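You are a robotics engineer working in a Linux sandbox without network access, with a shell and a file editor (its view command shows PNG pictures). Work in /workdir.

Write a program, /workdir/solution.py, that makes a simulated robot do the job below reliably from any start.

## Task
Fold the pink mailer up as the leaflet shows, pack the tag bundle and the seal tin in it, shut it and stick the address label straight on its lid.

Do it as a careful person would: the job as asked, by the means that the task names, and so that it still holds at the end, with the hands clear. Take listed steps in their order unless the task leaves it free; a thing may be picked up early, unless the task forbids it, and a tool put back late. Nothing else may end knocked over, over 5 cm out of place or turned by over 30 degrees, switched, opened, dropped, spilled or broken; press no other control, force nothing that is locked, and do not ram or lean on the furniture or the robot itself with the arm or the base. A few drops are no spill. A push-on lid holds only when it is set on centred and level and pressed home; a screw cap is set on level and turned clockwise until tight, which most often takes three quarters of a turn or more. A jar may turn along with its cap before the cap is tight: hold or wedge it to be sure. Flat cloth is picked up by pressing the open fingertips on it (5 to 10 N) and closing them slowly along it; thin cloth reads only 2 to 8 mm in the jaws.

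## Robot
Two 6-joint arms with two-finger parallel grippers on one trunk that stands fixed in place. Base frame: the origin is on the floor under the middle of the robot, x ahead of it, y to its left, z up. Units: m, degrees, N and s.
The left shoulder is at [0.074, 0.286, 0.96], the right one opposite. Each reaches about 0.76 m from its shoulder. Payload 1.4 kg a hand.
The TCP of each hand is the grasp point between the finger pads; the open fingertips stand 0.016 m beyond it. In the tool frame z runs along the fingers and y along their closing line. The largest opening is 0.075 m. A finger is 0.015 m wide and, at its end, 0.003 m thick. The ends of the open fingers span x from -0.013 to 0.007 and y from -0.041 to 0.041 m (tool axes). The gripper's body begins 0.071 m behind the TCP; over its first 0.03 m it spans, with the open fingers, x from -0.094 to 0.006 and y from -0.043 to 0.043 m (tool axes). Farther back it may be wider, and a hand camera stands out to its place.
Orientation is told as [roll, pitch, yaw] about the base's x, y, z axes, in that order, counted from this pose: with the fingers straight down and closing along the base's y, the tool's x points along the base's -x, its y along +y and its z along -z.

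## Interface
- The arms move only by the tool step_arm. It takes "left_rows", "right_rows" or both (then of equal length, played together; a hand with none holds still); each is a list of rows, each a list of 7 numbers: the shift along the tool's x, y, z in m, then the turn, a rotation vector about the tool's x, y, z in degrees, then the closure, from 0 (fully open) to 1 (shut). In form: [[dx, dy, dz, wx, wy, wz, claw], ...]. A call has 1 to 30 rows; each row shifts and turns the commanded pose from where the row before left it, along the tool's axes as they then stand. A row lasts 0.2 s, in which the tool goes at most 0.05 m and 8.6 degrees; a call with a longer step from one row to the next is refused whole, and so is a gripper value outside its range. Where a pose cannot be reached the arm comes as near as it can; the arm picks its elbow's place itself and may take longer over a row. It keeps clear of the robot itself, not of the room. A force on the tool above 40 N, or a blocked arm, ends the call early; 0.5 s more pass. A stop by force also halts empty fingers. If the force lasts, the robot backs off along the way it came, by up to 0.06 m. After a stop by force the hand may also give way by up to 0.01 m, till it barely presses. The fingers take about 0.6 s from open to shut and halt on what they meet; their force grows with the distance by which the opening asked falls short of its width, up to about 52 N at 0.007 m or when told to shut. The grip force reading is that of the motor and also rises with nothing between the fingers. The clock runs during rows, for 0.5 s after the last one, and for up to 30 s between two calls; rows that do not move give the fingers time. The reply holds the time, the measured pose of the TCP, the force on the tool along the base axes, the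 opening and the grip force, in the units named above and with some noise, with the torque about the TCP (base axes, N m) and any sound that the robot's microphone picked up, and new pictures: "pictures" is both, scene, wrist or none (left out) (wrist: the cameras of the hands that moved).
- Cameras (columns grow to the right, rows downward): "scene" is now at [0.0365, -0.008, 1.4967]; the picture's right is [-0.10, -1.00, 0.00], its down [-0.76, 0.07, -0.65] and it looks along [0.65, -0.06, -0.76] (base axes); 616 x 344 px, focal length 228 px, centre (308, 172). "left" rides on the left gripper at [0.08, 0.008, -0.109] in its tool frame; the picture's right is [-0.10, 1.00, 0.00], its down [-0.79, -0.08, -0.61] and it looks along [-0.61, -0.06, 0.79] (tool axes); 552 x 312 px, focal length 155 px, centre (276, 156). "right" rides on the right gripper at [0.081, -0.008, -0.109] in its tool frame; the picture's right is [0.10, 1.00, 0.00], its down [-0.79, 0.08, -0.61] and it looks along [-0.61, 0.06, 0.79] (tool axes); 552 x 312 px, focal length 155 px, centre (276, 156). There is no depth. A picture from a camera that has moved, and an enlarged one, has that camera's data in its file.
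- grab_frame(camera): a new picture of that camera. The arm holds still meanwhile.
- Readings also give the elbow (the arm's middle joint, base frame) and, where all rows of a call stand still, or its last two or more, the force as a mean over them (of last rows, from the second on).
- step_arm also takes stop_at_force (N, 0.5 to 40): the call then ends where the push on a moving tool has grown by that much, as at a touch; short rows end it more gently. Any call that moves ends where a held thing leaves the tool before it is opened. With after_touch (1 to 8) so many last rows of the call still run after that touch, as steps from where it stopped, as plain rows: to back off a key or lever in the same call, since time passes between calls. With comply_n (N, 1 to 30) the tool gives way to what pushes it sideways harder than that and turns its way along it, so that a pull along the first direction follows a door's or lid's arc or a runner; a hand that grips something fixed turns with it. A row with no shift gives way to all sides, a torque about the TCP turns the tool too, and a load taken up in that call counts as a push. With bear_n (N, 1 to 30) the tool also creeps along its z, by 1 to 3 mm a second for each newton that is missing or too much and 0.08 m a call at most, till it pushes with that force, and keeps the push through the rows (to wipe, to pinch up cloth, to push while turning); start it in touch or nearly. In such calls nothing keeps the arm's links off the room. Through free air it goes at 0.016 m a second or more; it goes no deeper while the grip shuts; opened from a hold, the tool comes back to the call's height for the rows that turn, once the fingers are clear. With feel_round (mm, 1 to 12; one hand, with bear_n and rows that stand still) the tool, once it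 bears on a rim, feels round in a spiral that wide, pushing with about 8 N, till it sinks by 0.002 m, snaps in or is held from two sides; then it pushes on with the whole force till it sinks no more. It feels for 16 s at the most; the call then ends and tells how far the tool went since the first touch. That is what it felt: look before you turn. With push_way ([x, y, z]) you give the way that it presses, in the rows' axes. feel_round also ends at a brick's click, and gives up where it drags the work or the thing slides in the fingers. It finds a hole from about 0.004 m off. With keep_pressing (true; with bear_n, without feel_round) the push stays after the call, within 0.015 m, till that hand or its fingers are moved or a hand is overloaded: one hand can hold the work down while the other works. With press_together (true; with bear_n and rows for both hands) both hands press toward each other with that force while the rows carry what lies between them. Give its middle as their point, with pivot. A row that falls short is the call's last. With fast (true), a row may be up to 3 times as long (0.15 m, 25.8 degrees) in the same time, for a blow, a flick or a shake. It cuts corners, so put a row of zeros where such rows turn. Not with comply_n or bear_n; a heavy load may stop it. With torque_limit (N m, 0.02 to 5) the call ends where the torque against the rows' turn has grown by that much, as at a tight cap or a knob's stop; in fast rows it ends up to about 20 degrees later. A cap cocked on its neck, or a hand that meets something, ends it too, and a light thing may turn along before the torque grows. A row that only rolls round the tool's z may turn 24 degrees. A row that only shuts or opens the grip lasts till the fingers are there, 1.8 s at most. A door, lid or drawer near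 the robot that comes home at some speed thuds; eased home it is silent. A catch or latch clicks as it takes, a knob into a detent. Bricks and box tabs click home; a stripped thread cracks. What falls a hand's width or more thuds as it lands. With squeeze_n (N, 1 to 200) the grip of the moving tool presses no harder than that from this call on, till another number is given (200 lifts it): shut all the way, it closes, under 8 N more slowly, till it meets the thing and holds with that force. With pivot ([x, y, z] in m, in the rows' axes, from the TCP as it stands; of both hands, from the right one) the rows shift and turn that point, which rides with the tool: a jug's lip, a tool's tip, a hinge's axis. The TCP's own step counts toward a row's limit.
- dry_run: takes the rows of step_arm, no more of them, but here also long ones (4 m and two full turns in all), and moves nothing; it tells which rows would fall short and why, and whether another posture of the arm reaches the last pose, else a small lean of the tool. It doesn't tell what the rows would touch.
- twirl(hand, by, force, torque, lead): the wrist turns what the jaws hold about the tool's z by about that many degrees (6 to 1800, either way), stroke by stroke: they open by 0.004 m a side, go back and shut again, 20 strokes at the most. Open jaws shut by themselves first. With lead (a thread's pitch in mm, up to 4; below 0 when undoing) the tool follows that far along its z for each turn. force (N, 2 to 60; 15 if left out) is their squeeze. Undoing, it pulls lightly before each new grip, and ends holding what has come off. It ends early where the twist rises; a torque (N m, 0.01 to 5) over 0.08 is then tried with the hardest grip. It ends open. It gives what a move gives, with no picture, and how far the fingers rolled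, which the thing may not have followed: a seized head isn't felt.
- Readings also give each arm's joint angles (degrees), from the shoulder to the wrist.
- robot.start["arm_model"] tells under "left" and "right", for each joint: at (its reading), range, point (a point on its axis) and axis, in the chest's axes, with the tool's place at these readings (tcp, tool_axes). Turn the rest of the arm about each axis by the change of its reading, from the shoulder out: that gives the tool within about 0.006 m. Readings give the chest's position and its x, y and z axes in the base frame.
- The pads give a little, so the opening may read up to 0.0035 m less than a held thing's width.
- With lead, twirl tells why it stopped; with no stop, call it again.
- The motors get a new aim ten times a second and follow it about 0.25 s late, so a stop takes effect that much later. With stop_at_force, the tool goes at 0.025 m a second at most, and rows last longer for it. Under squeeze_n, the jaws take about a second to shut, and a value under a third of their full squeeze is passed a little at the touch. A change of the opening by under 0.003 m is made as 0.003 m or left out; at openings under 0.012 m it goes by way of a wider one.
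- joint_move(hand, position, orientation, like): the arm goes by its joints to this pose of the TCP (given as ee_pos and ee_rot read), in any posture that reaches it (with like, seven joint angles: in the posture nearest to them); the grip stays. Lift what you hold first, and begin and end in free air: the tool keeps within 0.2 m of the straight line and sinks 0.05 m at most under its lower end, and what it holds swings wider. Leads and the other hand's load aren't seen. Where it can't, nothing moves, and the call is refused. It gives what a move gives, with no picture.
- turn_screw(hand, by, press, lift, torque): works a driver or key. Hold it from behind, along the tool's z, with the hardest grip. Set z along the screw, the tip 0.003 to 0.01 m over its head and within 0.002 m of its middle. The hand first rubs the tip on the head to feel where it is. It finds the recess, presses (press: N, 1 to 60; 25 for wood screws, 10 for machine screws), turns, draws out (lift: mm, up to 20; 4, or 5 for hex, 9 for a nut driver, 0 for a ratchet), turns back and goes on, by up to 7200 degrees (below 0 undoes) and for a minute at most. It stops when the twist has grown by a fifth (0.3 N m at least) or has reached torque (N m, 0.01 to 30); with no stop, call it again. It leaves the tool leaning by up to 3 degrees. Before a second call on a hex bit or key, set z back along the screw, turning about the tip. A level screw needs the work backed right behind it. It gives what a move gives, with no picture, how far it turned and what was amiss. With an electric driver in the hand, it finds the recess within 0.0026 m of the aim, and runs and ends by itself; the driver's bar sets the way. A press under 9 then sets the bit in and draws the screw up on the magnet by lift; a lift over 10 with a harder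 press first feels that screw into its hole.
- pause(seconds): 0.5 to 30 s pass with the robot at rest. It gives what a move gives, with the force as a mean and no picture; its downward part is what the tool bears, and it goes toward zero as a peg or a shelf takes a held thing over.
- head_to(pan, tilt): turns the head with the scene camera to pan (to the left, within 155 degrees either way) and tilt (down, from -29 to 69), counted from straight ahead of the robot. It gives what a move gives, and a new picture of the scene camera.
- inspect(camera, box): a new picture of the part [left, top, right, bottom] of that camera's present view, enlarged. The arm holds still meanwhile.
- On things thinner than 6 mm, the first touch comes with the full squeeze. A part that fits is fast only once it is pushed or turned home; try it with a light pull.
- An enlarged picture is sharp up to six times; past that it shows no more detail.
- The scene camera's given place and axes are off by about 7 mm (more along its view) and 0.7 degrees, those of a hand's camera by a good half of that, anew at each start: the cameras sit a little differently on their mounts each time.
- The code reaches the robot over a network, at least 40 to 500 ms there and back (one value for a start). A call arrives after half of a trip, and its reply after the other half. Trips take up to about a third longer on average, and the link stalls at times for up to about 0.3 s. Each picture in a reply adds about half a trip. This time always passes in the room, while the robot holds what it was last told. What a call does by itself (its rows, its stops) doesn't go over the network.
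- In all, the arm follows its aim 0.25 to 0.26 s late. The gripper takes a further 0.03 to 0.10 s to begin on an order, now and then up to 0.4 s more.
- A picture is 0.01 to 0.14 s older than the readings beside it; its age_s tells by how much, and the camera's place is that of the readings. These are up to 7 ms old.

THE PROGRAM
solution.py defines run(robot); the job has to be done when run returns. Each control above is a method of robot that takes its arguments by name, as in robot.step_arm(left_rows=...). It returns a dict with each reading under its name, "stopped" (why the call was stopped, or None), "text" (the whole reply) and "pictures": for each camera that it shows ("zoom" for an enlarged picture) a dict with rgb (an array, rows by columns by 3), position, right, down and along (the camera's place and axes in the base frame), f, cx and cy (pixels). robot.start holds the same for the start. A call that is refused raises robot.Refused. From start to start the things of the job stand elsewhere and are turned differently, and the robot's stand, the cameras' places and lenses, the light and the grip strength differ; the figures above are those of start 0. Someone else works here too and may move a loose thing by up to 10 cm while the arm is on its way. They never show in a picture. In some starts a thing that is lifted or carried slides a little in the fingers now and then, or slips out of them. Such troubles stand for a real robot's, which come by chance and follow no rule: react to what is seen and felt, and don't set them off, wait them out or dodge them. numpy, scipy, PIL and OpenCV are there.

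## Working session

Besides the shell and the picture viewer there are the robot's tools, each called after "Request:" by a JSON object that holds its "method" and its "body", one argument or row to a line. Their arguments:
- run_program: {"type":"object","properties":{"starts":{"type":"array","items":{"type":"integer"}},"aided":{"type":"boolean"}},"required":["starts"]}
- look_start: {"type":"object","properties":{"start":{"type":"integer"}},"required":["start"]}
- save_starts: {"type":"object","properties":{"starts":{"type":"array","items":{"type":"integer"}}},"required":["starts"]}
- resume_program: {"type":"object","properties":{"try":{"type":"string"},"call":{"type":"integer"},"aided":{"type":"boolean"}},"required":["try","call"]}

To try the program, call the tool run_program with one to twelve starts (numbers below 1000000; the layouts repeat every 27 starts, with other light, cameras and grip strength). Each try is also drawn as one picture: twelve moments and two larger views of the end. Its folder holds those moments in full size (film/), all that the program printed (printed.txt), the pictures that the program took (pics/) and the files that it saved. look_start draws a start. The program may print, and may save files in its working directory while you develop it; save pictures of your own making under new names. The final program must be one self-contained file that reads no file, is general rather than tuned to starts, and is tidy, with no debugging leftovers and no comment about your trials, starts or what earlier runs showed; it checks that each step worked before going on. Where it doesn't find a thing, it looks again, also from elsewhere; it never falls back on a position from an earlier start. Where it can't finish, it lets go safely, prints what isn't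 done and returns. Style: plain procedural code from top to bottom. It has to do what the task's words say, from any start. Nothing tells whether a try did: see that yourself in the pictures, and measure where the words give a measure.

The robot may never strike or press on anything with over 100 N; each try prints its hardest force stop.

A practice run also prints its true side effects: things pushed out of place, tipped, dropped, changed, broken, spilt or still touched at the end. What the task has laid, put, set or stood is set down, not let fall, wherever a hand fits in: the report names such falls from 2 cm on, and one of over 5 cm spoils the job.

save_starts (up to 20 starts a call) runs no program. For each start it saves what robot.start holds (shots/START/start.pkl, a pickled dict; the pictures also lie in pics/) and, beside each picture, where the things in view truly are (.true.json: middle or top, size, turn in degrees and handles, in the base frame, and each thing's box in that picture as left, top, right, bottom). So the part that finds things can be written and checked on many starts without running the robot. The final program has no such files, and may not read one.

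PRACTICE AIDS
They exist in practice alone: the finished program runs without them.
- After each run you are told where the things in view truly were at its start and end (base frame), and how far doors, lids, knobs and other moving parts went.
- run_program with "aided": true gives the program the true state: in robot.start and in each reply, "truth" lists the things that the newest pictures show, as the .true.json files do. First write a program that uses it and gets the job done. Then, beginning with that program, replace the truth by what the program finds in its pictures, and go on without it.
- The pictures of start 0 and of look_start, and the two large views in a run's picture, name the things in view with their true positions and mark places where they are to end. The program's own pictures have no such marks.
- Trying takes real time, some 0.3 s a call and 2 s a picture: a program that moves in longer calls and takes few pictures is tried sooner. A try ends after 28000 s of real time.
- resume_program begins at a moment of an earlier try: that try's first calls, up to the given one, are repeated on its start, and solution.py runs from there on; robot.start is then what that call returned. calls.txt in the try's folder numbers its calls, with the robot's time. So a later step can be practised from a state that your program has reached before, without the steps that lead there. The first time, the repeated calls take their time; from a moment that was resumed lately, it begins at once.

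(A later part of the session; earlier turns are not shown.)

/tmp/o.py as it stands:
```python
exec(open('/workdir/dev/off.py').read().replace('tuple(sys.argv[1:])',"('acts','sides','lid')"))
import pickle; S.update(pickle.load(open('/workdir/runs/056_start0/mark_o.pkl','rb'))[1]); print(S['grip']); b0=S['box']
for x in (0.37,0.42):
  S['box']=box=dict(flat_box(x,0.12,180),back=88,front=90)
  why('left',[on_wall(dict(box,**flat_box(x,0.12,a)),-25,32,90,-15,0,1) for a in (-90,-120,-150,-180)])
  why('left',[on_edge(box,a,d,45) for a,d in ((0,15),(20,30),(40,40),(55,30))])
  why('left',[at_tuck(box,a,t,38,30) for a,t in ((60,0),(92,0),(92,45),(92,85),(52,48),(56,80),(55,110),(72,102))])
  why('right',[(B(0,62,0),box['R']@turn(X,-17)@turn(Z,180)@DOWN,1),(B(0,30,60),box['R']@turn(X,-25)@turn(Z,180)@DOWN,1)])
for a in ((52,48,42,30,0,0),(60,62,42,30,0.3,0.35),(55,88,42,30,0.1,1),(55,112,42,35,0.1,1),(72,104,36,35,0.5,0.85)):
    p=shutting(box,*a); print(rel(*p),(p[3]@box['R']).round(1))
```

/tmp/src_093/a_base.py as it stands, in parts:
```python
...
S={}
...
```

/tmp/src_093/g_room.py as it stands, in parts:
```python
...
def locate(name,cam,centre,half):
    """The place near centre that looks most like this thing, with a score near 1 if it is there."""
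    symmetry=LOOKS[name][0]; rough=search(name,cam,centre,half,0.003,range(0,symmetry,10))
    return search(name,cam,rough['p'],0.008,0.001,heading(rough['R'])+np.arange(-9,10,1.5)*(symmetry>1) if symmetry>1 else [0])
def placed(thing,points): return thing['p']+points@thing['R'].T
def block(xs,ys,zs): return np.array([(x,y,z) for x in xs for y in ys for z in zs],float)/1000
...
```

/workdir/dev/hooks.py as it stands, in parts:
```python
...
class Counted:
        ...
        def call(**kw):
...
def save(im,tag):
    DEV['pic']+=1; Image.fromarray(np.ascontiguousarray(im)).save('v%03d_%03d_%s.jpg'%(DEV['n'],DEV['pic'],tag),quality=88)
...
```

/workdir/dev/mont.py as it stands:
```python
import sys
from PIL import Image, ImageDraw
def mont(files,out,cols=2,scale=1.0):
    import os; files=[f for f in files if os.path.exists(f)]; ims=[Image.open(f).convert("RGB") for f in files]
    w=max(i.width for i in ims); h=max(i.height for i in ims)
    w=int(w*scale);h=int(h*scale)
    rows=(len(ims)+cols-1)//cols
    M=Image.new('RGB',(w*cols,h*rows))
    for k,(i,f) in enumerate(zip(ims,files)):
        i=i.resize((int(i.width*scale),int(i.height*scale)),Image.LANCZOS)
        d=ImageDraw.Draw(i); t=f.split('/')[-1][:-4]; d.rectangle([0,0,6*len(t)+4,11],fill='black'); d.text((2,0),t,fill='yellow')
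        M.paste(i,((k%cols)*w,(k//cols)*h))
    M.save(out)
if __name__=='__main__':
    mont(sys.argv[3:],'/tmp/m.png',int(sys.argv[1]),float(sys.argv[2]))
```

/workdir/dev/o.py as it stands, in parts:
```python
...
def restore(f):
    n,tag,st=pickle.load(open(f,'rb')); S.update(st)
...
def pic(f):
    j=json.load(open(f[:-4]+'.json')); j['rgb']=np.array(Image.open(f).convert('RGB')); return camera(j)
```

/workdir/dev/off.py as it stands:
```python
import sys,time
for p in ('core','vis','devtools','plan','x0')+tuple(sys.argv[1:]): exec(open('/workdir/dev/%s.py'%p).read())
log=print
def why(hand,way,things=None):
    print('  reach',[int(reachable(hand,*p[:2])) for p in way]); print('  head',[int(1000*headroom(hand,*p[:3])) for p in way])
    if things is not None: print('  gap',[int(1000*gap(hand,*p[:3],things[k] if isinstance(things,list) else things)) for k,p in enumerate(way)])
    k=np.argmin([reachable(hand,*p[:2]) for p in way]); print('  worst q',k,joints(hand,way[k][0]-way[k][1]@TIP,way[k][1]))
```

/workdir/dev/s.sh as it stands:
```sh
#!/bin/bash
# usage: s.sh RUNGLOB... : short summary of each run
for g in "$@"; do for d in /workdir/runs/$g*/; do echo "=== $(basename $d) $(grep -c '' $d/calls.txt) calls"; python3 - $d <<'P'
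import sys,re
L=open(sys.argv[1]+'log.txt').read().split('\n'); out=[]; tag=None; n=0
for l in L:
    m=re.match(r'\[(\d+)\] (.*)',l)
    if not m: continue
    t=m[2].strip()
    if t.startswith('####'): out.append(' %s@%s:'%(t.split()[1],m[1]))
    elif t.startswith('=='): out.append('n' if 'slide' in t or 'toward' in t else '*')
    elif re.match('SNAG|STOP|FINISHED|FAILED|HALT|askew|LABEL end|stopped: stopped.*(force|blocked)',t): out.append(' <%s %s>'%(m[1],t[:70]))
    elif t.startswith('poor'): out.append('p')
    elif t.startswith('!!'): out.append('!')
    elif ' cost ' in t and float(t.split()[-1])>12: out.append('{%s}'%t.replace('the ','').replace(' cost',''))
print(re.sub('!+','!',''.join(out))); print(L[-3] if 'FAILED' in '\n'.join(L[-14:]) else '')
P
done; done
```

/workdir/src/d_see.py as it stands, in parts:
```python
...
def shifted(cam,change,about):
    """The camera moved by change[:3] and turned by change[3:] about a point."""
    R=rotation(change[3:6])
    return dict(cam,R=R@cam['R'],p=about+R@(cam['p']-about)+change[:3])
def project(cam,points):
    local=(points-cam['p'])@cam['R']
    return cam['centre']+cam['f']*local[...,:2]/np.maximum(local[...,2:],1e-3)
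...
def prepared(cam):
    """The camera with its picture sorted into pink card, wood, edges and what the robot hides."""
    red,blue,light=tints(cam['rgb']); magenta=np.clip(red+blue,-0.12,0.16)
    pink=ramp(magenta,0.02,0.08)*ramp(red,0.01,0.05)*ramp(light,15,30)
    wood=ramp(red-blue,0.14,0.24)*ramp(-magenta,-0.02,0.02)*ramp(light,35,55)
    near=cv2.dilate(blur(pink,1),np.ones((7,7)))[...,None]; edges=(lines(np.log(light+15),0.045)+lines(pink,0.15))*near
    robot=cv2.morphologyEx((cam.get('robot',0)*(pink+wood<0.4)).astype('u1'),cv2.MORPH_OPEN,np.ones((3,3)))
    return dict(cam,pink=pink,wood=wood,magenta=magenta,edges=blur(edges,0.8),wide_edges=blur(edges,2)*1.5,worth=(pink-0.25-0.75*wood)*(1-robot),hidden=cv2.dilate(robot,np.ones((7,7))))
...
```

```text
truly, parts that move: pink mailer left front ear turns from 90 (shut) to 0 (open) degrees: -0 at the start, -1.5 to 155.4 on the way, 89.5 at the end; pink mailer front wall turns from 90 (shut) to 0 (open) degrees: 0 at the start, -6.1 to 91.1 on the way, 89.8 at the end; pink mailer left outer wall turns from 90 (shut) to 0 (open) degrees: -0 at the start, -0.1 to 90.5 on the way, 89.6 at the end; pink mailer right front ear turns from 90 (shut) to 0 (open) degrees: -0 at the start, -0 to 146.3 on the way, 89.5 at the end; pink mailer left wall top turns from 90 (shut) to 0 (open) degrees: 0 at the start, 0 to 102.9 on the way, 89.1 at the end; pink mailer left inner wall turns from 90 (shut) to 0 (open) degrees: 0 at the start, 0 to 96.6 on the way, 91.3 at the end; pink mailer right outer wall turns from 90 (shut) to 0 (open) degrees: -0 at the start, -0 to 90.5 on the way, 89.5 at the end; pink mailer left back ear turns from 90 (shut) to 0 (open) degrees: 0 at the start, -14.9 to 160.1 on the way, 89.5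 at the end
While trying to pack the tag bundle, lost sight of the tag bundle.
While trying to pack the tag bundle, found no room to pack the tag bundle.
While trying to pack the tag bundle, found no room to pack the tag bundle.

start 37: the program ran to its end; ended at 1424 s after 672 calls; force stops 0; side effects: none; picture: runs/096_start37/film.png
truly, at the start (base frame, m): pink mailer middle [0.363, 0.185, 0.751], turned -104.0 degrees; tag bundle middle [0.446, -0.17, 0.768], turned -106.0 degrees; pink mailer inside top [0.367, 0.184, 0.752], turned -104.0 degrees; seal tin middle [0.372, -0.149, 0.767], turned -106.0 degrees; address label middle [0.533, -0.194, 0.834], turned -106.0 degrees; pink mailer right outer wall middle [0.335, 0.074, 0.751], turned to -0.0 degrees (shut 90.0, open 0.0); pink mailer right front ear middle [0.256, 0.101, 0.751], turned to -0.0 degrees (shut 90.0, open 0.0); pink mailer right wall top middle [0.327, 0.043, 0.751], turned to 0.0 degrees (shut 90.0, open 0.0); pink mailer front wall middle [0.281, 0.206, 0.751], turned to 0.0 degrees (shut 90.0, open 0.0); pink mailer right inner wall middle [0.319, 0.014, 0.751], turned to 0.0 degrees (shut 90.0, open 0.0); pink mailer right back ear middle [0.417, 0.06, 0.751], turned to 0.0 degrees (shut 90.0, open 0.0); pink mailer back wall middle [0.445, 0.164, 0.751], turned to -0.0 degrees (shut 90.0, open 0.0); pink mailer left front ear middle [0.309, 0.311, 0.751], turned to -0.0 degrees (shut 90.0, open 0.0); pink mailer left outer wall middle [0.391, 0.297, 0.751], turned to -0.0 degrees (shut 90.0, open 0.0); pink mailer right lid wing middle [0.504, 0.047, 0.751], turned to 0.0 degrees (shut 90.0, open 0.0); pink mailer lid middle [0.527, 0.144, 0.751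], turned to -0.0 degrees (shut 90.0, open 0.0)
truly, at the end (base frame, m): address label middle [0.374, 0.118, 0.808], turned -178.0 degrees; pink mailer front wall middle [0.389, 0.173, 0.78], turned to 89.4 degrees (shut 90.0, open 0.0); pink mailer tuck flap middle [0.389, 0.171, 0.779], turned to 88.5 degrees (shut 90.0, open 0.0); pink mailer right wall top middle [0.306, 0.115, 0.809], turned to 89.4 degrees (shut 90.0, open 0.0); pink mailer right lid wing middle [0.312, 0.116, 0.785], turned to 89.1 degrees (shut 90.0, open 0.0); pink mailer lid middle [0.39, 0.117, 0.807], turned to 91.1 degrees (shut 90.0, open 0.0); pink mailer right outer wall middle [0.304, 0.115, 0.78], turned to 89.6 degrees (shut 90.0, open 0.0)
truly, parts that move: pink mailer right outer wall turns from 90 (shut) to 0 (open) degrees: -0 at the start, -0.1 to 90.5 on the way, 89.6 at the end; pink mailer right front ear turns from 90 (shut) to 0 (open) degrees: -0 at the start, -0 to 143.4 on the way, 89.5 at the end; pink mailer right wall top turns from 90 (shut) to 0 (open) degrees: 0 at the start, -0.1 to 104.4 on the way, 89.4 at the end; pink mailer front wall turns from 90 (shut) to 0 (open) degrees: 0 at the start, -7.5 to 91.5 on the way, 89.4 at the end; pink mailer right inner wall turns from 90 (shut) to 0 (open) degrees: 0 at the start, 0 to 96 on the way, 90.3 at the end; pink mailer right back ear turns from 90 (shut) to 0 (open) degrees: 0 at the start, -17.1 to 147.6 on the way, 89.5 at the end; pink mailer back wall turns from 90 (shut) to 0 (open) degrees: -0 at the start, -0.8 to 148.2 on the way, 91.1 at the end; pink mailer left front ear turns from 90 (shut) to 0 (open) degrees: -0 at the start, -0 to 147.4 on the way, 89.5 at the end

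start 41: the program ran to its end; ended at 1576 s after 704 calls; force stops 0; side effects: swap label is still touched; picture: runs/096_start41/film.png
truly, at the start (base frame, m): pink mailer middle [0.464, 0.089, 0.751], turned -75.0 degrees; tag bundle middle [0.464, -0.236, 0.768], turned -75.0 degrees; pink mailer inside top [0.468, 0.09, 0.752], turned -75.0 degrees; seal tin middle [0.389, -0.255, 0.767], turned -75.0 degrees; address label middle [0.551, -0.213, 0.834], turned -75.0 degrees; pink mailer front wall middle [0.382, 0.066, 0.751], turned to 0.0 degrees (shut 90.0, open 0.0); pink mailer left front ear middle [0.355, 0.171, 0.751], turned to -0.0 degrees (shut 90.0, open 0.0); swap goods board middle [0.507, -0.225, 0.754], turned -75.0 degrees; pink mailer right front ear middle [0.412, -0.037, 0.751], turned to -0.0 degrees (shut 90.0, open 0.0); pink mailer left outer wall middle [0.433, 0.2, 0.751], turned to -0.0 degrees (shut 90.0, open 0.0); pink mailer left wall top middle [0.425, 0.23, 0.751], turned to 0.0 degrees (shut 90.0, open 0.0); pink mailer right inner wall middle [0.51, -0.082, 0.751], turned to 0.0 degrees (shut 90.0, open 0.0); label feeder middle [0.591, -0.203, 0.796], turned -75.0 degrees; pink mailer left inner wall middle [0.417, 0.26, 0.751], turned to 0.0 degrees (shut 90.0, open 0.0); pink mailer right wall top middle [0.502, -0.052, 0.751], turned to 0.0 degrees (shut 90.0, open 0.0); pink mailer right outer wall middle [0.494, -0.022, 0.751], turned to -0.0 degrees (shut 90.0, open 0.0)
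truly, at the end (base frame, m): pink mailer middle [0.387, 0.101, 0.751], turned 175.0 degrees; tag bundle middle [0.421, 0.099, 0.761], turned -98.0 degrees; pink mailer inside top [0.387, 0.097, 0.752], turned 175.0 degrees; seal tin middle [0.361, 0.106, 0.76], turned -83.0 degrees; address label middle [0.283, -0.49, 0.96], turned -24.0 degrees; pink mailer right front ear middle [0.306, 0.139, 0.779], turned to 89.5 degrees (shut 90.0, open 0.0); pink mailer front wall middle [0.392, 0.157, 0.78], turned to 89.4 degrees (shut 90.0, open 0.0); pink mailer tuck flap middle [0.391, 0.155, 0.779], turned to 88.4 degrees (shut 90.0, open 0.0); pink mailer right wall top middle [0.304, 0.108, 0.809], turned to 90.8 degrees (shut 90.0, open 0.0); swap goods board middle [0.507, -0.225, 0.754], turned -75.0 degrees; pink mailer right lid wing middle [0.312, 0.108, 0.785], turned to 95.2 degrees (shut 90.0, open 0.0); pink mailer right outer wall middle [0.301, 0.108, 0.78], turned to 89.6 degrees (shut 90.0, open 0.0); pink mailer right inner wall middle [0.306, 0.108, 0.78], turned to 89.1 degrees (shut 90.0, open 0.0); pink mailer lid middle [0.387, 0.101, 0.807], turned to 91.1 degrees (shut 90.0, open 0.0); desk top right drawer middle [0.512, -0.512, 0.636], slid to 0.0 (shut 0.0, open 0.33)
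truly, parts that move: pink mailer front wall turns from 90 (shut) to 0 (open) degrees: 0 at the start, -7.8 to 91.5 on the way, 89.4 at the end; pink mailer left front ear turns from 90 (shut) to 0 (open) degrees: -0 at the start, -0 to 149.7 on the way, 89.5 at the end; pink mailer right front ear turns from 90 (shut) to 0 (open) degrees: -0 at the start, -0 to 151.8 on the way, 89.5 at the end; pink mailer left outer wall turns from 90 (shut) to 0 (open) degrees: -0 at the start, -0 to 90.5 on the way, 89.6 at the end; pink mailer left wall top turns from 90 (shut) to 0 (open) degrees: 0 at the start, 0 to 100.3 on the way, 89.2 at the end; pink mailer right inner wall turns from 90 (shut) to 0 (open) degrees: 0 at the start, 0 to 108.6 on the way, 89.1 at the end; pink mailer left inner wall turns from 90 (shut) to 0 (open) degrees: 0 at the start, 0 to 103.4 on the way, 90.6 at the end; pink mailer right wall top turns from 90 (shut) to 0 (open) degrees: 0 at the start, -0.1 to 104.3 on the way, 90.8 at the end
While trying to stick the label on, the label stayed on the feeder.
While trying to stick the label on, the label was not on the feeder.
While trying to stick the label on, the label was not on the feeder.

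start 45: the program ran to its end; ended at 1367 s after 642 calls; force stops 0; side effects: none; picture: runs/096_start45/film.png
truly, at the start (base frame, m): pink mailer middle [0.355, 0.01, 0.751], turned -105.0 degrees; tag bundle middle [0.552, -0.371, 0.768], turned -24.0 degrees; pink mailer inside top [0.359, 0.009, 0.752], turned -105.0 degrees; seal tin middle [0.52, -0.442, 0.767], turned -24.0 degrees; address label middle [0.589, -0.289, 0.834], turned -24.0 degrees; pink mailer front wall middle [0.273, 0.031, 0.751], turned to -0.0 degrees (shut 90.0, open 0.0); pink mailer right front ear middle [0.247, -0.074, 0.751], turned to -0.0 degrees (shut 90.0, open 0.0); pink mailer left front ear middle [0.302, 0.135, 0.751], turned to -0.0 degrees (shut 90.0, open 0.0); pink mailer right outer wall middle [0.326, -0.102, 0.751], turned to -0.0 degrees (shut 90.0, open 0.0); pink mailer left outer wall middle [0.384, 0.121, 0.751], turned to -0.0 degrees (shut 90.0, open 0.0); pink mailer right wall top middle [0.318, -0.132, 0.751], turned to 0.0 degrees (shut 90.0, open 0.0); pink mailer back wall middle [0.437, -0.012, 0.751], turned to -0.0 degrees (shut 90.0, open 0.0); pink mailer left wall top middle [0.392, 0.151, 0.751], turned to 0.0 degrees (shut 90.0, open 0.0); pink mailer right inner wall middle [0.31, -0.162, 0.751], turned to 0.0 degrees (shut 90.0, open 0.0); pink mailer left inner wall middle [0.4, 0.181, 0.751], turned to 0.0 degrees (shut 90.0, open 0.0); pink mailer right back ear middle [0.408, -0.116, 0.751], turned to 0.0 degrees (shut 90.0, open 0.0)
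truly, at the end (base frame, m): pink mailer middle [0.389, 0.108, 0.751], turned -177.0 degrees; tag bundle middle [0.423, 0.107, 0.761], turned -81.0 degrees; pink mailer inside top [0.389, 0.104, 0.752], turned -177.0 degrees; seal tin middle [0.362, 0.111, 0.76], turned -22.0 degrees; address label middle [0.366, 0.114, 0.808], turned 4.0 degrees; pink mailer front wall middle [0.386, 0.165, 0.78], turned to 89.6 degrees (shut 90.0, open 0.0); pink mailer tuck flap middle [0.386, 0.163, 0.779], turned to 88.2 degrees (shut 90.0, open 0.0); swap goods board middle [0.57, -0.33, 0.754], turned -24.0 degrees; pink mailer right front ear middle [0.304, 0.136, 0.779], turned to 89.5 degrees (shut 90.0, open 0.0); pink mailer right wall top middle [0.305, 0.104, 0.809], turned to 89.2 degrees (shut 90.0, open 0.0); pink mailer right lid wing middle [0.314, 0.105, 0.785], turned to 97.2 degrees (shut 90.0, open 0.0); pink mailer lid middle [0.389, 0.108, 0.807], turned to 91.4 degrees (shut 90.0, open 0.0); pink mailer right inner wall middle [0.308, 0.104, 0.781], turned to 90.0 degrees (shut 90.0, open 0.0); pink mailer right outer wall middle [0.303, 0.104, 0.78], turned to 89.5 degrees (shut 90.0, open 0.0)
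truly, parts that move: pink mailer front wall turns from 90 (shut) to 0 (open) degrees: -0 at the start, -5.9 to 91.5 on the way, 89.6 at the end; pink mailer right front ear turns from 90 (shut) to 0 (open) degrees: -0 at the start, -0 to 142.7 on the way, 89.5 at the end; pink mailer left front ear turns from 90 (shut) to 0 (open) degrees: -0 at the start, -0 to 151.5 on the way, 89.5 at the end; pink mailer right outer wall turns from 90 (shut) to 0 (open) degrees: -0 at the start, -0.1 to 90.5 on the way, 89.5 at the end; pink mailer left outer wall turns from 90 (shut) to 0 (open) degrees: -0 at the start, -0.3 to 90.5 on the way, 89.6 at the end; pink mailer right wall top turns from 90 (shut) to 0 (open) degrees: 0 at the start, -0.2 to 104.5 on the way, 89.2 at the end; pink mailer back wall turns from 90 (shut) to 0 (open) degrees: -0 at the start, -2.4 to 149.2 on the way, 90.8 at the end; pink mailer left wall top turns from 90 (shut) to 0 (open) degrees: 0 at the start, 0 to 102.7 on the way, 90.1 at the end

start 46: the program ran to its end; ended at 1198 s after 563 calls; force stops 0; side effects: swap box front is still touched; swap box flap is still touched; swap box right dust is still touched; picture: runs/096_start46/film.png
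truly, at the start (base frame, m): pink mailer middle [0.473, 0.228, 0.751], turned -83.0 degrees; tag bundle middle [0.532, -0.232, 0.768], turned 8.0 degrees; pink mailer inside top [0.477, 0.229, 0.752], turned -83.0 degrees; seal tin middle [0.543, -0.309, 0.767], turned 8.0 degrees; address label middle [0.52, -0.143, 0.834], turned 8.0 degrees; pink mailer front wall middle [0.389, 0.217, 0.751], turned to -0.0 degrees (shut 90.0, open 0.0); pink mailer right front ear middle [0.404, 0.11, 0.751], turned to -0.0 degrees (shut 90.0, open 0.0); pink mailer left front ear middle [0.376, 0.325, 0.751], turned to -0.0 degrees (shut 90.0, open 0.0); pink mailer right outer wall middle [0.487, 0.114, 0.751], turned to -0.0 degrees (shut 90.0, open 0.0); pink mailer right wall top middle [0.491, 0.083, 0.751], turned to 0.0 degrees (shut 90.0, open 0.0); pink mailer right inner wall middle [0.495, 0.052, 0.751], turned to 0.0 degrees (shut 90.0, open 0.0); pink mailer left outer wall middle [0.458, 0.342, 0.751], turned to -0.0 degrees (shut 90.0, open 0.0); pink mailer right back ear middle [0.569, 0.132, 0.751], turned to 0.0 degrees (shut 90.0, open 0.0); pink mailer left wall top middle [0.454, 0.373, 0.751], turned to 0.0 degrees (shut 90.0, open 0.0); pink mailer back wall middle [0.557, 0.239, 0.751], turned to -0.0 degrees (shut 90.0, open 0.0); pink mailer left inner wall middle [0.45, 0.404, 0.751], turned to 0.0 degrees (shut 90.0, open 0.0)
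truly, at the end (base frame, m): pink mailer middle [0.416, 0.13, 0.753], turned -87.0 degrees; tag bundle middle [0.412, 0.164, 0.762], turned 5.0 degrees; pink mailer inside top [0.42, 0.13, 0.754], turned -87.0 degrees; seal tin middle [0.418, 0.104, 0.762], turned 103.0 degrees; address label middle [0.52, -0.143, 0.834], turned 8.0 degrees; pink mailer front wall middle [0.359, 0.127, 0.779], turned to 90.5 degrees (shut 90.0, open 0.0); pink mailer right lid wing middle [0.458, 0.034, 0.868], turned to 21.1 degrees (shut 90.0, open 0.0); pink mailer left front ear middle [0.38, 0.212, 0.779], turned to 89.5 degrees (shut 90.0, open 0.0); pink mailer lid middle [0.462, 0.132, 0.867], turned to 3.7 degrees (shut 90.0, open 0.0); pink mailer left inner wall middle [0.411, 0.211, 0.782], turned to 88.8 degrees (shut 90.0, open 0.0); pink mailer left wall top middle [0.41, 0.213, 0.811], turned to 91.5 degrees (shut 90.0, open 0.0); pink mailer left outer wall middle [0.411, 0.215, 0.782], turned to 89.6 degrees (shut 90.0, open 0.0); pink mailer right wall top middle [0.418, 0.046, 0.811], turned to 89.2 degrees (shut 90.0, open 0.0); pink mailer tuck flap middle [0.453, 0.131, 0.947], turned to -1.5 degrees (shut 90.0, open 0.0); pink mailer right back ear middle [0.45, 0.047, 0.781], turned to 89.5 degrees (shut 90.0, open 0.0); pink mailer left back ear middle [0.442, 0.214, 0.781], turned to 89.5 degrees (shut 90.0, open 0.0)
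truly, parts that move: pink mailer front wall turns from 90 (shut) to 0 (open) degrees: -0 at the start, -6.4 to 91.7 on the way, 90.5 at the end; pink mailer right front ear turns from 90 (shut) to 0 (open) degrees: -0 at the start, -0 to 153.1 on the way, 89.5 at the end; pink mailer left front ear turns from 90 (shut) to 0 (open) degrees: -0 at the start, -0 to 148.1 on the way, 89.5 at the end; pink mailer right outer wall turns from 90 (shut) to 0 (open) degrees: -0 at the start, -4.1 to 90.5 on the way, 89.6 at the end; pink mailer right wall top turns from 90 (shut) to 0 (open) degrees: 0 at the start, 0 to 104.2 on the way, 89.2 at the end; pink mailer right inner wall turns from 90 (shut) to 0 (open) degrees: 0 at the start, 0 to 105.3 on the way, 91.2 at the end; pink mailer left outer wall turns from 90 (shut) to 0 (open) degrees: -0 at the start, -0 to 90.5 on the way, 89.6 at the end; pink mailer right back ear turns from 90 (shut) to 0 (open) degrees: 0 at the start, -12.2 to 149 on the way, 89.5 at the end
solution.py:29: RuntimeWarning: invalid value encountered in divide
  def unit(vector): return np.asarray(vector,float)/np.linalg.norm(vector)
  r = _umath_linalg.det(a, signature=signature)

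start 47: the program ran to its end; ended at 1635 s after 794 calls; force stops 1, the hardest at 49 N; side effects: none; picture: runs/096_start47/film.png
truly, at the start (base frame, m): pink mailer middle [0.333, 0.152, 0.751], turned -107.0 degrees; tag bundle middle [0.469, -0.272, 0.768], turned 53.0 degrees; pink mailer inside top [0.337, 0.15, 0.752], turned -107.0 degrees; seal tin middle [0.53, -0.318, 0.767], turned 53.0 degrees; address label middle [0.397, -0.218, 0.834], turned 53.0 degrees; pink mailer right outer wall middle [0.3, 0.042, 0.751], turned to -0.0 degrees (shut 90.0, open 0.0); pink mailer right wall top middle [0.291, 0.012, 0.751], turned to 0.0 degrees (shut 90.0, open 0.0); pink mailer front wall middle [0.252, 0.176, 0.751], turned to 0.0 degrees (shut 90.0, open 0.0); pink mailer back wall middle [0.415, 0.127, 0.751], turned to -0.0 degrees (shut 90.0, open 0.0); pink mailer right front ear middle [0.222, 0.072, 0.751], turned to -0.0 degrees (shut 90.0, open 0.0); pink mailer right back ear middle [0.382, 0.024, 0.751], turned to 0.0 degrees (shut 90.0, open 0.0); pink mailer right inner wall middle [0.282, -0.018, 0.751], turned to 0.0 degrees (shut 90.0, open 0.0); pink mailer left outer wall middle [0.366, 0.262, 0.751], turned to -0.0 degrees (shut 90.0, open 0.0); pink mailer lid middle [0.495, 0.103, 0.751], turned to -0.0 degrees (shut 90.0, open 0.0); pink mailer left front ear middle [0.284, 0.279, 0.751], turned to -0.0 degrees (shut 90.0, open 0.0); pink mailer right lid wing middle [0.468, 0.007, 0.751], turned to 0.0 degrees (shut 90.0, open 0.0)
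truly, at the end (base frame, m): pink mailer middle [0.444, 0.102, 0.751], turned 177.0 degrees; tag bundle middle [0.476, 0.102, 0.761], turned -82.0 degrees; pink mailer inside top [0.444, 0.098, 0.752], turned 177.0 degrees; seal tin middle [0.425, 0.1, 0.76], turned 51.0 degrees; address label middle [0.425, 0.096, 0.808], turned -6.0 degrees; label feeder middle [0.365, -0.193, 0.796], turned 53.0 degrees; swap goods board middle [0.433, -0.245, 0.754], turned 53.0 degrees; pink mailer right front ear middle [0.362, 0.138, 0.779], turned to 89.5 degrees (shut 90.0, open 0.0); mailer leaflet middle [0.676, 0.522, 0.883], turned -79.0 degrees; desk top right drawer middle [0.462, -0.462, 0.636], slid to 0.0 (shut 0.0, open 0.33); pink mailer front wall middle [0.447, 0.158, 0.78], turned to 89.6 degrees (shut 90.0, open 0.0); pink mailer right wall top middle [0.36, 0.107, 0.809], turned to 92.6 degrees (shut 90.0, open 0.0); pink mailer tuck flap middle [0.447, 0.156, 0.779], turned to 88.2 degrees (shut 90.0, open 0.0)
truly, parts that move: pink mailer right outer wall turns from 90 (shut) to 0 (open) degrees: -0 at the start, -0.4 to 90.5 on the way, 89.5 at the end; pink mailer right wall top turns from 90 (shut) to 0 (open) degrees: 0 at the start, -0.1 to 104.3 on the way, 92.6 at the end; pink mailer front wall turns from 90 (shut) to 0 (open) degrees: 0 at the start, -7.4 to 91.5 on the way, 89.6 at the end; pink mailer back wall turns from 90 (shut) to 0 (open) degrees: -0 at the start, -0.8 to 148.3 on the way, 90.8 at the end; pink mailer right front ear turns from 90 (shut) to 0 (open) degrees: -0 at the start, -0 to 138.7 on the way, 89.5 at the end; pink mailer right back ear turns from 90 (shut) to 0 (open) degrees: 0 at the start, -17.5 to 150.1 on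 the way, 89.5 at the end; pink mailer right inner wall turns from 90 (shut) to 0 (open) degrees: 0 at the start, 0 to 105.2 on the way, 86.7 at the end; pink mailer left outer wall turns from 90 (shut) to 0 (open) degrees: -0 at the start, -0.2 to 90.5 on the way, 89.6 at the end
While trying to lift the lid, the blank did not tilt over the edge.
While trying to close the right side, the arms were stopped: stopped in row 2 (right hand): the force on the tool passed its limit at 49 N (the readings are from after the stop); the commanded pose is now the measured one.

start 50: the program ran to its end; ended at 1784 s after 741 calls; force stops 0; side effects: none; picture: runs/096_start50/film.png
truly, at the start (base frame, m): pink mailer middle [0.474, 0.174, 0.751], turned -103.0 degrees; tag bundle middle [0.588, -0.21, 0.768], turned 122.0 degrees; pink mailer inside top [0.478, 0.173, 0.752], turned -103.0 degrees; seal tin middle [0.653, -0.169, 0.767], turned 122.0 degrees; address label middle [0.511, -0.257, 0.834], turned 122.0 degrees; pink mailer right front ear middle [0.368, 0.088, 0.751], turned to -0.0 degrees (shut 90.0, open 0.0); pink mailer front wall middle [0.391, 0.193, 0.751], turned to 0.0 degrees (shut 90.0, open 0.0); pink mailer right outer wall middle [0.448, 0.062, 0.751], turned to -0.0 degrees (shut 90.0, open 0.0); pink mailer right wall top middle [0.441, 0.031, 0.751], turned to 0.0 degrees (shut 90.0, open 0.0); pink mailer right inner wall middle [0.434, 0.001, 0.751], turned to 0.0 degrees (shut 90.0, open 0.0); pink mailer left front ear middle [0.417, 0.298, 0.751], turned to -0.0 degrees (shut 90.0, open 0.0); pink mailer right back ear middle [0.53, 0.05, 0.751], turned to 0.0 degrees (shut 90.0, open 0.0); pink mailer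 left outer wall middle [0.5, 0.286, 0.751], turned to -0.0 degrees (shut 90.0, open 0.0); pink mailer back wall middle [0.557, 0.154, 0.751], turned to -0.0 degrees (shut 90.0, open 0.0); pink mailer left wall top middle [0.507, 0.316, 0.751], turned to 0.0 degrees (shut 90.0, open 0.0); label feeder middle [0.476, -0.278, 0.796], turned 122.0 degrees
truly, at the end (base frame, m): tag bundle middle [0.412, 0.145, 0.761], turned 103.0 degrees; seal tin middle [0.353, 0.124, 0.76], turned 135.0 degrees; address label middle [0.36, 0.128, 0.808], turned 178.0 degrees; label feeder middle [0.476, -0.278, 0.796], turned 122.0 degrees; pink mailer front wall middle [0.377, 0.19, 0.78], turned to 89.7 degrees (shut 90.0, open 0.0); pink mailer tuck flap middle [0.377, 0.188, 0.779], turned to 88.2 degrees (shut 90.0, open 0.0); pink mailer right wall top middle [0.294, 0.132, 0.809], turned to 89.7 degrees (shut 90.0, open 0.0); pink mailer right lid wing middle [0.305, 0.133, 0.786], turned to 102.4 degrees (shut 90.0, open 0.0); pink mailer right outer wall middle [0.292, 0.132, 0.78], turned to 89.6 degrees (shut 90.0, open 0.0); pink mailer lid middle [0.378, 0.133, 0.807], turned to 91.4 degrees (shut 90.0, open 0.0); swap goods board middle [0.549, -0.233, 0.754], turned 122.0 degrees
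truly, parts that move: pink mailer right front ear turns from 90 (shut) to 0 (open) degrees: -0 at the start, -0 to 155.5 on the way, 89.5 at the end; pink mailer front wall turns from 90 (shut) to 0 (open) degrees: 0 at the start, -6.9 to 91.5 on the way, 89.7 at the end; pink mailer right outer wall turns from 90 (shut) to 0 (open) degrees: -0 at the start, -0 to 90.5 on the way, 89.6 at the end; pink mailer right wall top turns from 90 (shut) to 0 (open) degrees: 0 at the start, -0.2 to 104.2 on the way, 89.7 at the end; pink mailer right inner wall turns from 90 (shut) to 0 (open) degrees: 0 at the start, 0 to 106.4 on the way, 90.1 at the end; pink mailer left front ear turns from 90 (shut) to 0 (open) degrees: -0 at the start, -0 to 152.2 on the way, 89.5 at the end; pink mailer right back ear turns from 90 (shut) to 0 (open) degrees: 0 at the start, -21.5 to 159.8 on the way, 89.5 at the end; pink mailer left outer wall turns from 90 (shut) to 0 (open) degrees: -0 at the start, -0.1 to 90.5 on the way, 89.5 at the end
While trying to stick the label on, the arms were stopped: stopped in row 1 (left hand): the arm was blocked (hand on something outside); the commanded pose is now the measured one.
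```

```bash
cd /workdir; dev/s.sh 096 | sed -E 's/ [a-z]+@[0-9]+:\*?( |$)/ /g; s/ [a-z]+@[0-9]+:\*?( |$)/ /g; s/\{hold mailer (1|2)[0-9.]+\}//g; s/ [a-z]+@[0-9]+:\*?( |$)/ /g; s/  +/ /g; s/\^+//g' | grep -v '^$' | cut -c1-620
```

```text
=== 096_start28 757 calls
 ready@0:nnn back@181:*nn bleft@317:*{prop back wall 16.5} sright@448:* lid@604:**p curl@642:*pp label@691:*pp press@739:p <755 askew 0.539068150102878> <756 LABEL end [24. 3. 57.] yaw -2.0 tilt 2 [0.806, 0.81]> <756 FINISHED real=2831>
=== 096_start30 683 calls
 back@75:*nnnn bright@209:*{prop back wall 14.1} sleft@304:* tag@403:*{pack tag bundle 20.3} <425 SNAG pack the tag bundle : the tag bundle is not in the jaws>* lid@524:***ppp curl@576:*pp <639 SNAG stick the label on : the label was not where it had been seen>p* <657 SNAG stick the label on : the label was not where it had been seen>p* <675 SNAG stick the label on : the label was not where it had been seen>p <682 FAILED >
RuntimeError: could not stick the label on
=== 096_start32 775 calls
 ready@0:n back@157:*n fright@315:** <373 stopped: stopped in row 5 (right hand): the force on the tool passed i> <373 STOP []> <373 SNAG close the left side : the arms were stopped: stopped in row 5 (ri>p* tag@481:*{pack tag bundle 17.4} <495 SNAG pack the tag bundle : the tag bundle is not in the jaws>* lid@617:**p*pp curl@667:*pp <732 SNAG stick the label on : the label was not where it had been seen>* <748 SNAG stick the label on : the label was not where it had been seen>* <768 SNAG stick the label on : the label was not where it had been seen> <774 FAILED >
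RuntimeError: could not stick the label on
=== 096_start33 402 calls
 ready@0:n back@157:*nnp half@215:*p bright@275:*! bleft@295:*{prop back wall 26.6} lean@314:*{lean lid back 18.2}**p**p{lean lid back 13.3}p <401 FAILED >
RuntimeError: could not lean the lid back
=== 096_start35 469 calls
 back@76:*nn <96 STOP ["left hand out of reach, approached as far as the arm can: row 1> <96 SNAG slide the blank to the desk's edge : the arms were stopped: out o> <99 STOP ['left hand out of reach, approached as far as the arm can: row 2> <99 SNAG draw back : the arms were stopped: out of reach>!n fleft@284:* sright@354:* tag@399:*{pack tag bundle 18.4} <413 SNAG pack the tag bundle : the tag bundle is not in the jaws>* <445 SNAG pack the tag bundle : the tag bundle is not in the jaws>* <463 SNAG pack the tag bundle : the tag bundle is not in the jaws> <468 FAILED >
RuntimeError: could not pack the tag bundle
=== 096_start36 546 calls
 back@75:*nnnpn{push mailer 13.0}nnn half@194:*! over@231:*** bright@280:*** sleft@386:* tag@490:*{pack tag bundle 12.6} <505 SNAG pack the tag bundle : lost sight of the tag bundle>*{pack tag bundle inf} <525 SNAG pack the tag bundle : found no room to pack the tag bundle>*{pack tag bundle inf} <539 SNAG pack the tag bundle : found no room to pack the tag bundle> <545 FAILED >
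RuntimeError: could not pack the tag bundle
=== 096_start37 672 calls
 back@76:*nn{tilt blank 19.1}! fleft@269:* sright@340:* tag@385:*{pack tag bundle 16.6}{pack tag bundle 18.7} wright@475:** lid@511:***ppp curl@560:*pp label@610:*pp <670 askew 1.5339454784780173> <671 LABEL end [16. -1. 57.] yaw 1.0 tilt 2 [0.806, 0.81]> <671 FINISHED real=2723>
=== 096_start41 704 calls
 back@76:*nnnn over@190:** bright@218:** sleft@323:* tag@432:*{pack tag bundle 15.4} lid@538:***ppp curl@588:*pp label@635:*p <661 SNAG stick the label on : the label stayed on the feeder>p* <678 SNAG stick the label on : the label was not on the feeder>p* <696 SNAG stick the label on : the label was not on the feeder>p <703 FAILED >
RuntimeError: could not stick the label on
=== 096_start45 642 calls
 back@75:*nnnnnp bright@220:*{prop back wall 13.5} sleft@296:* tag@391:*{pack tag bundle 18.1} lid@488:***p <640 askew 2.0803677972482433> <641 LABEL end [23. -7. 57.] yaw 1.0 tilt 2 [0.806, 0.81]> <641 FINISHED real=2511>
=== 096_start46 563 calls
 ready@0:nn fright@321:* sright@412:* tag@454:**p{pack tag bundle 12.1}pp sea@500:*pp wleft@534:*p <562 FAILED grees=True)>
numpy.linalg.LinAlgError: SVD did not converge
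=== 096_start47 794 calls
 back@75:*nnnn{tilt blank 16.4} <136 SNAG lift the lid : the blank did not tilt over the edge>*n{tilt blank 16.0} bright@244:*{prop back wall 17.0} bleft@262:**{prop back wall 12.3} <432 stopped: stopped in row 2 (right hand): the force on the tool passed i> <432 STOP []> <432 SNAG close the right side : the arms were stopped: stopped in row 2 (r>* tag@479:*{pack tag bundle 12.9}{pack tag bundle 21.8}p wright@591:*p* lid@628:**ppp curl@665:*pp label@715:*nppp press@775:p <792 askew 0.9889292637905953> <793 LABEL end [19. 7. 57.] yaw -3.0 tilt 2 [0.807, 0.81]> <793 FINISHED real=3019>
=== 096_start50 741 calls
 back@77:*nn bright@189:*{prop back wall 13.6} fleft@264:** sleft@294:*p sright@347:*pp tag@395:*{pack tag bundle 14.2}ppp sea@446:*pp wleft@475:*p*p wright@514:*p*p*p lid@571:**p*ppp curl@623:*pp label@674:*p <712 stopped: stopped in row 1 (left hand): the arm was blocked (hand on so> <712 STOP ['left hand out of reach, approached as far as the arm can: row 1> <712 SNAG stick the label on : the arms were stopped: stopped in row 1 (lef>p press@722:p <739 askew 2.814328823404594> <740 LABEL end [18. 6. 57.] yaw -3.0 tilt 2 [0.806, 0.81]> <740 FINISHED real=3238>
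```

```bash
cd /workdir; f(){ awk -F'[][]' -v a=$2 -v b=$3 '$2>=a && $2<=b' runs/096_start$1/log.txt | grep -v 'held thing' | cut -c1-170| sed 's/^\[\([0-9]*\)\] */\1 /'; }; f 30 626 640; echo; f 32 718 733; echo; f 41 640 662; echo; f 50 690 722; ls runs/096_start30/v63* runs/096_start32/v73* runs/096_start41/v6[56]*
```

```text
626 poor look 0.55 T(376 123 751 179 t0)  lid 92 tuck 88/93 RG 100/91 LG ?/98
627 look (388 118 179 t0) 0.55 T(376 123 751 179 t0)  lid 92 tuck 88/93 RG 100/91 LG ?/98
627 #### label  t=1410 real=2606
628 sight address label [386. 149. 809.] 87 0.01 (array([ 428., -303.,  834.]), -165.0, 0)
628 == stick the label on
629 sight address label [ 434. -305.  834.] -167 1.51 (array([ 428., -303.,  834.]), -165.0, 0)
632 sight address label [ 431. -310.  834.] -166 1.51 (array([ 428., -303.,  834.]), -165.0, 0)
633 label here 0.6 there inf None
633 take the label cost 0.6
633 pinch left [ 0  0 -1] [ 0.242 -0.935 -0.259]
639 sight address label [ 446. -336.  834.] -166 1.36 (array([ 428., -303.,  834.]), -165.0, 0)
639 SNAG stick the label on : the label was not where it had been seen

718 sight address label [ 525. -221.  834.] 18 1.50 (array([ 533., -214.,  834.]), 19.0, 0)
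721 sight address label [ 527. -250.  834.] 133 0.56 (array([ 533., -214.,  834.]), 19.0, 0)
725 sight address label [ 525. -227.  834.] 18 1.49 (array([ 533., -214.,  834.]), 19.0, 0)
726 label here 1.4 there inf None
726 take the label cost 1.4
726 pinch right [-40   0   1] [ 0.354  0.899 -0.259]
732 sight address label [ 507. -247.  834.] 24 1.25 (array([ 533., -214.,  834.]), 19.0, 0)
732 SNAG stick the label on : the label was not where it had been seen

640 sight address label [ 545. -212.  834.] -76 1.51 (array([ 551., -213.,  834.]), -75.0, 0)
641 label here 0.8 there inf None
641 take the label cost 0.8
641 pinch right [20  0  1] [ 0.796  0.547 -0.259]
647 sight address label [ 539. -213.  834.] -77 1.40 (array([ 551., -213.,  834.]), -75.0, 0)
650 pinch right lag [ 1  0 -2] push 0.0
651 opening 0.0003
652 pinch T(387 101 751 175 t0)  back 91 LBE 90 LW 90 LR 89 LL 91 LG 94
655 poor look 0.61 T(387 101 751 175 t0)  lid 91 tuck 88/102 RG 95 LG ?/97
656 look (385 105 176 t0) 0.61 T(387 101 751 175 t0)  lid 91 tuck 88/102 RG 95 LG ?/97
656 lay the label cost 0.6
656 pin the label down cost 0.0
661 SNAG stick the label on : the label stayed on the feeder

690 pinch right lag [ 0 -1 -1] push 0.0
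691 opening 0.0
692 pinch T(379 134 751 -179 t0)  back 91 lid 92
695 poor look 0.57 T(379 134 751 -179 t0)  lid 92 tuck 88/93 RG 102/111 LG ?/96
696 look (391 119 180 t0) 0.57 T(379 134 751 -179 t0)  lid 92 tuck 88/93 RG 102/111 LG ?/96
696 lay the label cost 4.5
696 pin the label down cost 0.0
702 LABEL held [ 21.  30. 119.] yaw -4.0 tilt 45 [0.847, 0.893]
703 lay right lag [ 3 -2 -5] push 0.0
704 LABEL laid [18.  5. 63.] yaw -3.0 tilt 2 [0.807, 0.821]
709 hold left lag [ 2 -1  1] push 10.0
711 SHORT row 6: the arm would meet the other arm; short by 0.005 m and 0.0 deg
712 stopped: stopped in row 1 (left hand): the arm was blocked (hand on something outside); the command
712 STOP ['left hand out of reach, approached as far as the arm can: row 1 (row 1: the arm would meet the other arm; short by 0.014 m and 1.0 degrees)', 'right hand out
712 SNAG stick the label on : the arms were stopped: stopped in row 1 (left hand): the arm was blocked (hand on something outside); the commanded pose is now the measur
720 poor look 0.56 T(378 134 751 -179 t0)  lid 92 tuck 88/93 RG 102/111 LG ?/96
721 look (390 119 180 t0) 0.56 T(378 134 751 -179 t0)  lid 92 tuck 88/93 RG 102/111 LG ?/96
722 sight address label [373. 116. 809.] -3 1.11 (array([360., 128., 808.]), 178.0, 2)
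722 #### press  t=1714 real=3152
runs/096_start30/v632_099_sight.jpg
runs/096_start30/v639_100_sight.jpg
runs/096_start32/v732_113_sight.jpg
runs/096_start32/v737_114_look.jpg
runs/096_start32/v738_115_sight.jpg
runs/096_start32/v739_116_sight.jpg
runs/096_start41/v652_100_pinch.jpg
runs/096_start41/v656_101_look.jpg
runs/096_start41/v666_102_look.jpg
runs/096_start41/v667_103_sight.jpg
runs/096_start41/v668_104_sight.jpg
```

```bash
cd /workdir; ls runs/096_start41/pics | tail -22 | head -12 | tr '\n' ' '; python3 dev/mont.py 3 0.7 runs/096_start30/v632*.jpg runs/096_start30/v639*.jpg runs/096_start32/v732*.jpg runs/096_start41/v647*.jpg runs/096_start41/v652*.jpg $(ls runs/096_start41/pics/*.png | grep -E '/(0)?66[01]_' | head -1)
```

```text
743_zoom.json 743_zoom.png 744_zoom.json 744_zoom.png 745_zoom.json 745_zoom.png 746_zoom.json 746_zoom.png 749_right.json 749_right.png 752_right.json 752_right.png 
```

View /tmp/m.png

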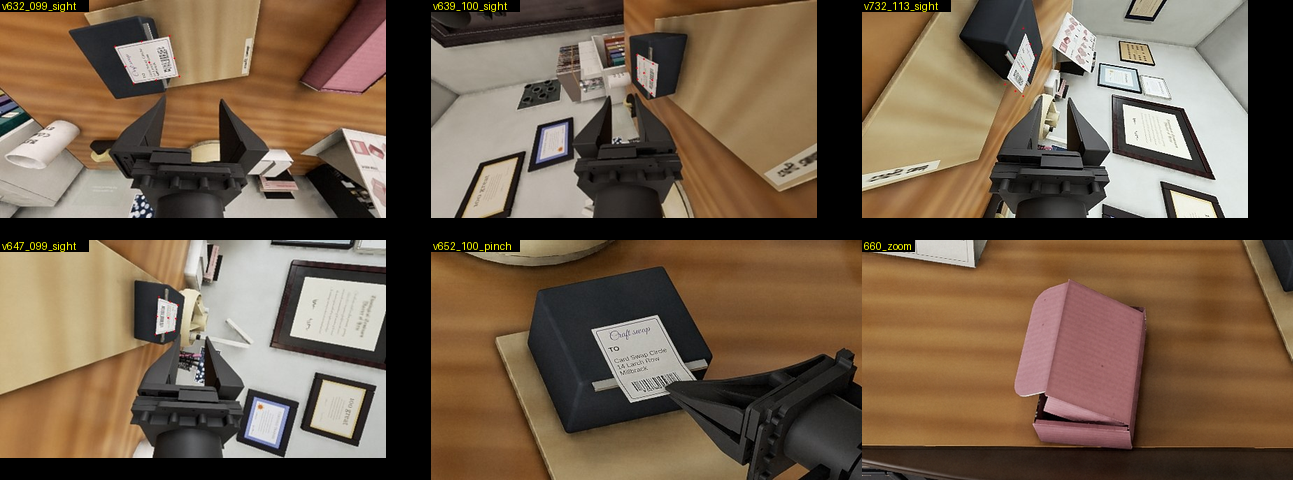

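```bash
cd /workdir; cat > dev/pn.py <<'EOF'
import sys,re,glob
# usage: pn.py rundir call... -> the pics taken by these calls
d=sys.argv[1]; L=[l for l in open(d+'/calls.txt')]
pics=sorted(glob.glob(d+'/pics/*.png'),key=lambda p:int(p.split('/')[-1].split('_')[0]))
print([l.strip() for l in L[int(sys.argv[2])-1:int(sys.argv[2])+1]],len(pics),pics[-1])
EOF
python3 dev/pn.py runs/096_start41 661; cat runs/096_start41/pics/746_zoom.json | head -c 500; echo; ls runs/096_start41/pics/*.png | tail -26 | xargs -n1 basename | tr '\n' ' '; grep -n "inspect\|grab" runs/096_start41/calls.txt | tail -26 | cut -d: -f2 | cut -d' ' -f1 | tr '\n' ' '
```

```text
['661 1488.2 s inspect', '662 1489.4 s step_arm'] 151 runs/096_start41/pics/765_scene.png
{"position": [0.0273, -0.0, 1.4851], "right": [-0.0013, -1.0, 0.0], "down": [-0.8476, 0.0011, -0.5306], "along": [0.5306, -0.0007, -0.8476], "f": 881.9, "cx": 59.0, "cy": 284.5, "age_s": 0.036}
696_zoom.png 699_right.png 704_right.png 706_right.png 711_zoom.png 714_zoom.png 715_zoom.png 721_zoom.png 725_zoom.png 726_zoom.png 727_zoom.png 728_zoom.png 731_right.png 734_right.png 738_right.png 743_zoom.png 744_zoom.png 745_zoom.png 746_zoom.png 749_right.png 752_right.png 756_right.png 762_zoom.png 763_zoom.png 764_zoom.png 765_scene.png 636 637 640 645 647 652 655 656 661 665 666 667 668 671 674 678 683 684 685 686 689 692 696 701 702 703 
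```

```bash
cd /workdir; cat > /tmp/t.py <<'EOF'
exec(open('/workdir/dev/o.py').read())
restore('/workdir/runs/096_start41/mark_label.pkl')
cam=pic('/workdir/runs/096_start41/pics/721_zoom.png'); cam=prepared(shifted(cam,*S['head flaw']))
l=locate('label',cam,S['label']['p'],0.02); print(l['p'],l['score'],S['label']['p'])
im=np.array(cam['rgb'])
for u in project(cam,placed(l,block((-30,0,30),(-42.5,0,42.5),[0]))): cv2.circle(im,tuple(np.round(u).astype(int)),2,(255,0,0),-1)
Image.fromarray(im).save('/tmp/m.png')
EOF
python3 /tmp/t.py
```

```text
[ 0.561 -0.198  0.834] 1.1609919 [ 0.543 -0.208  0.834]
```

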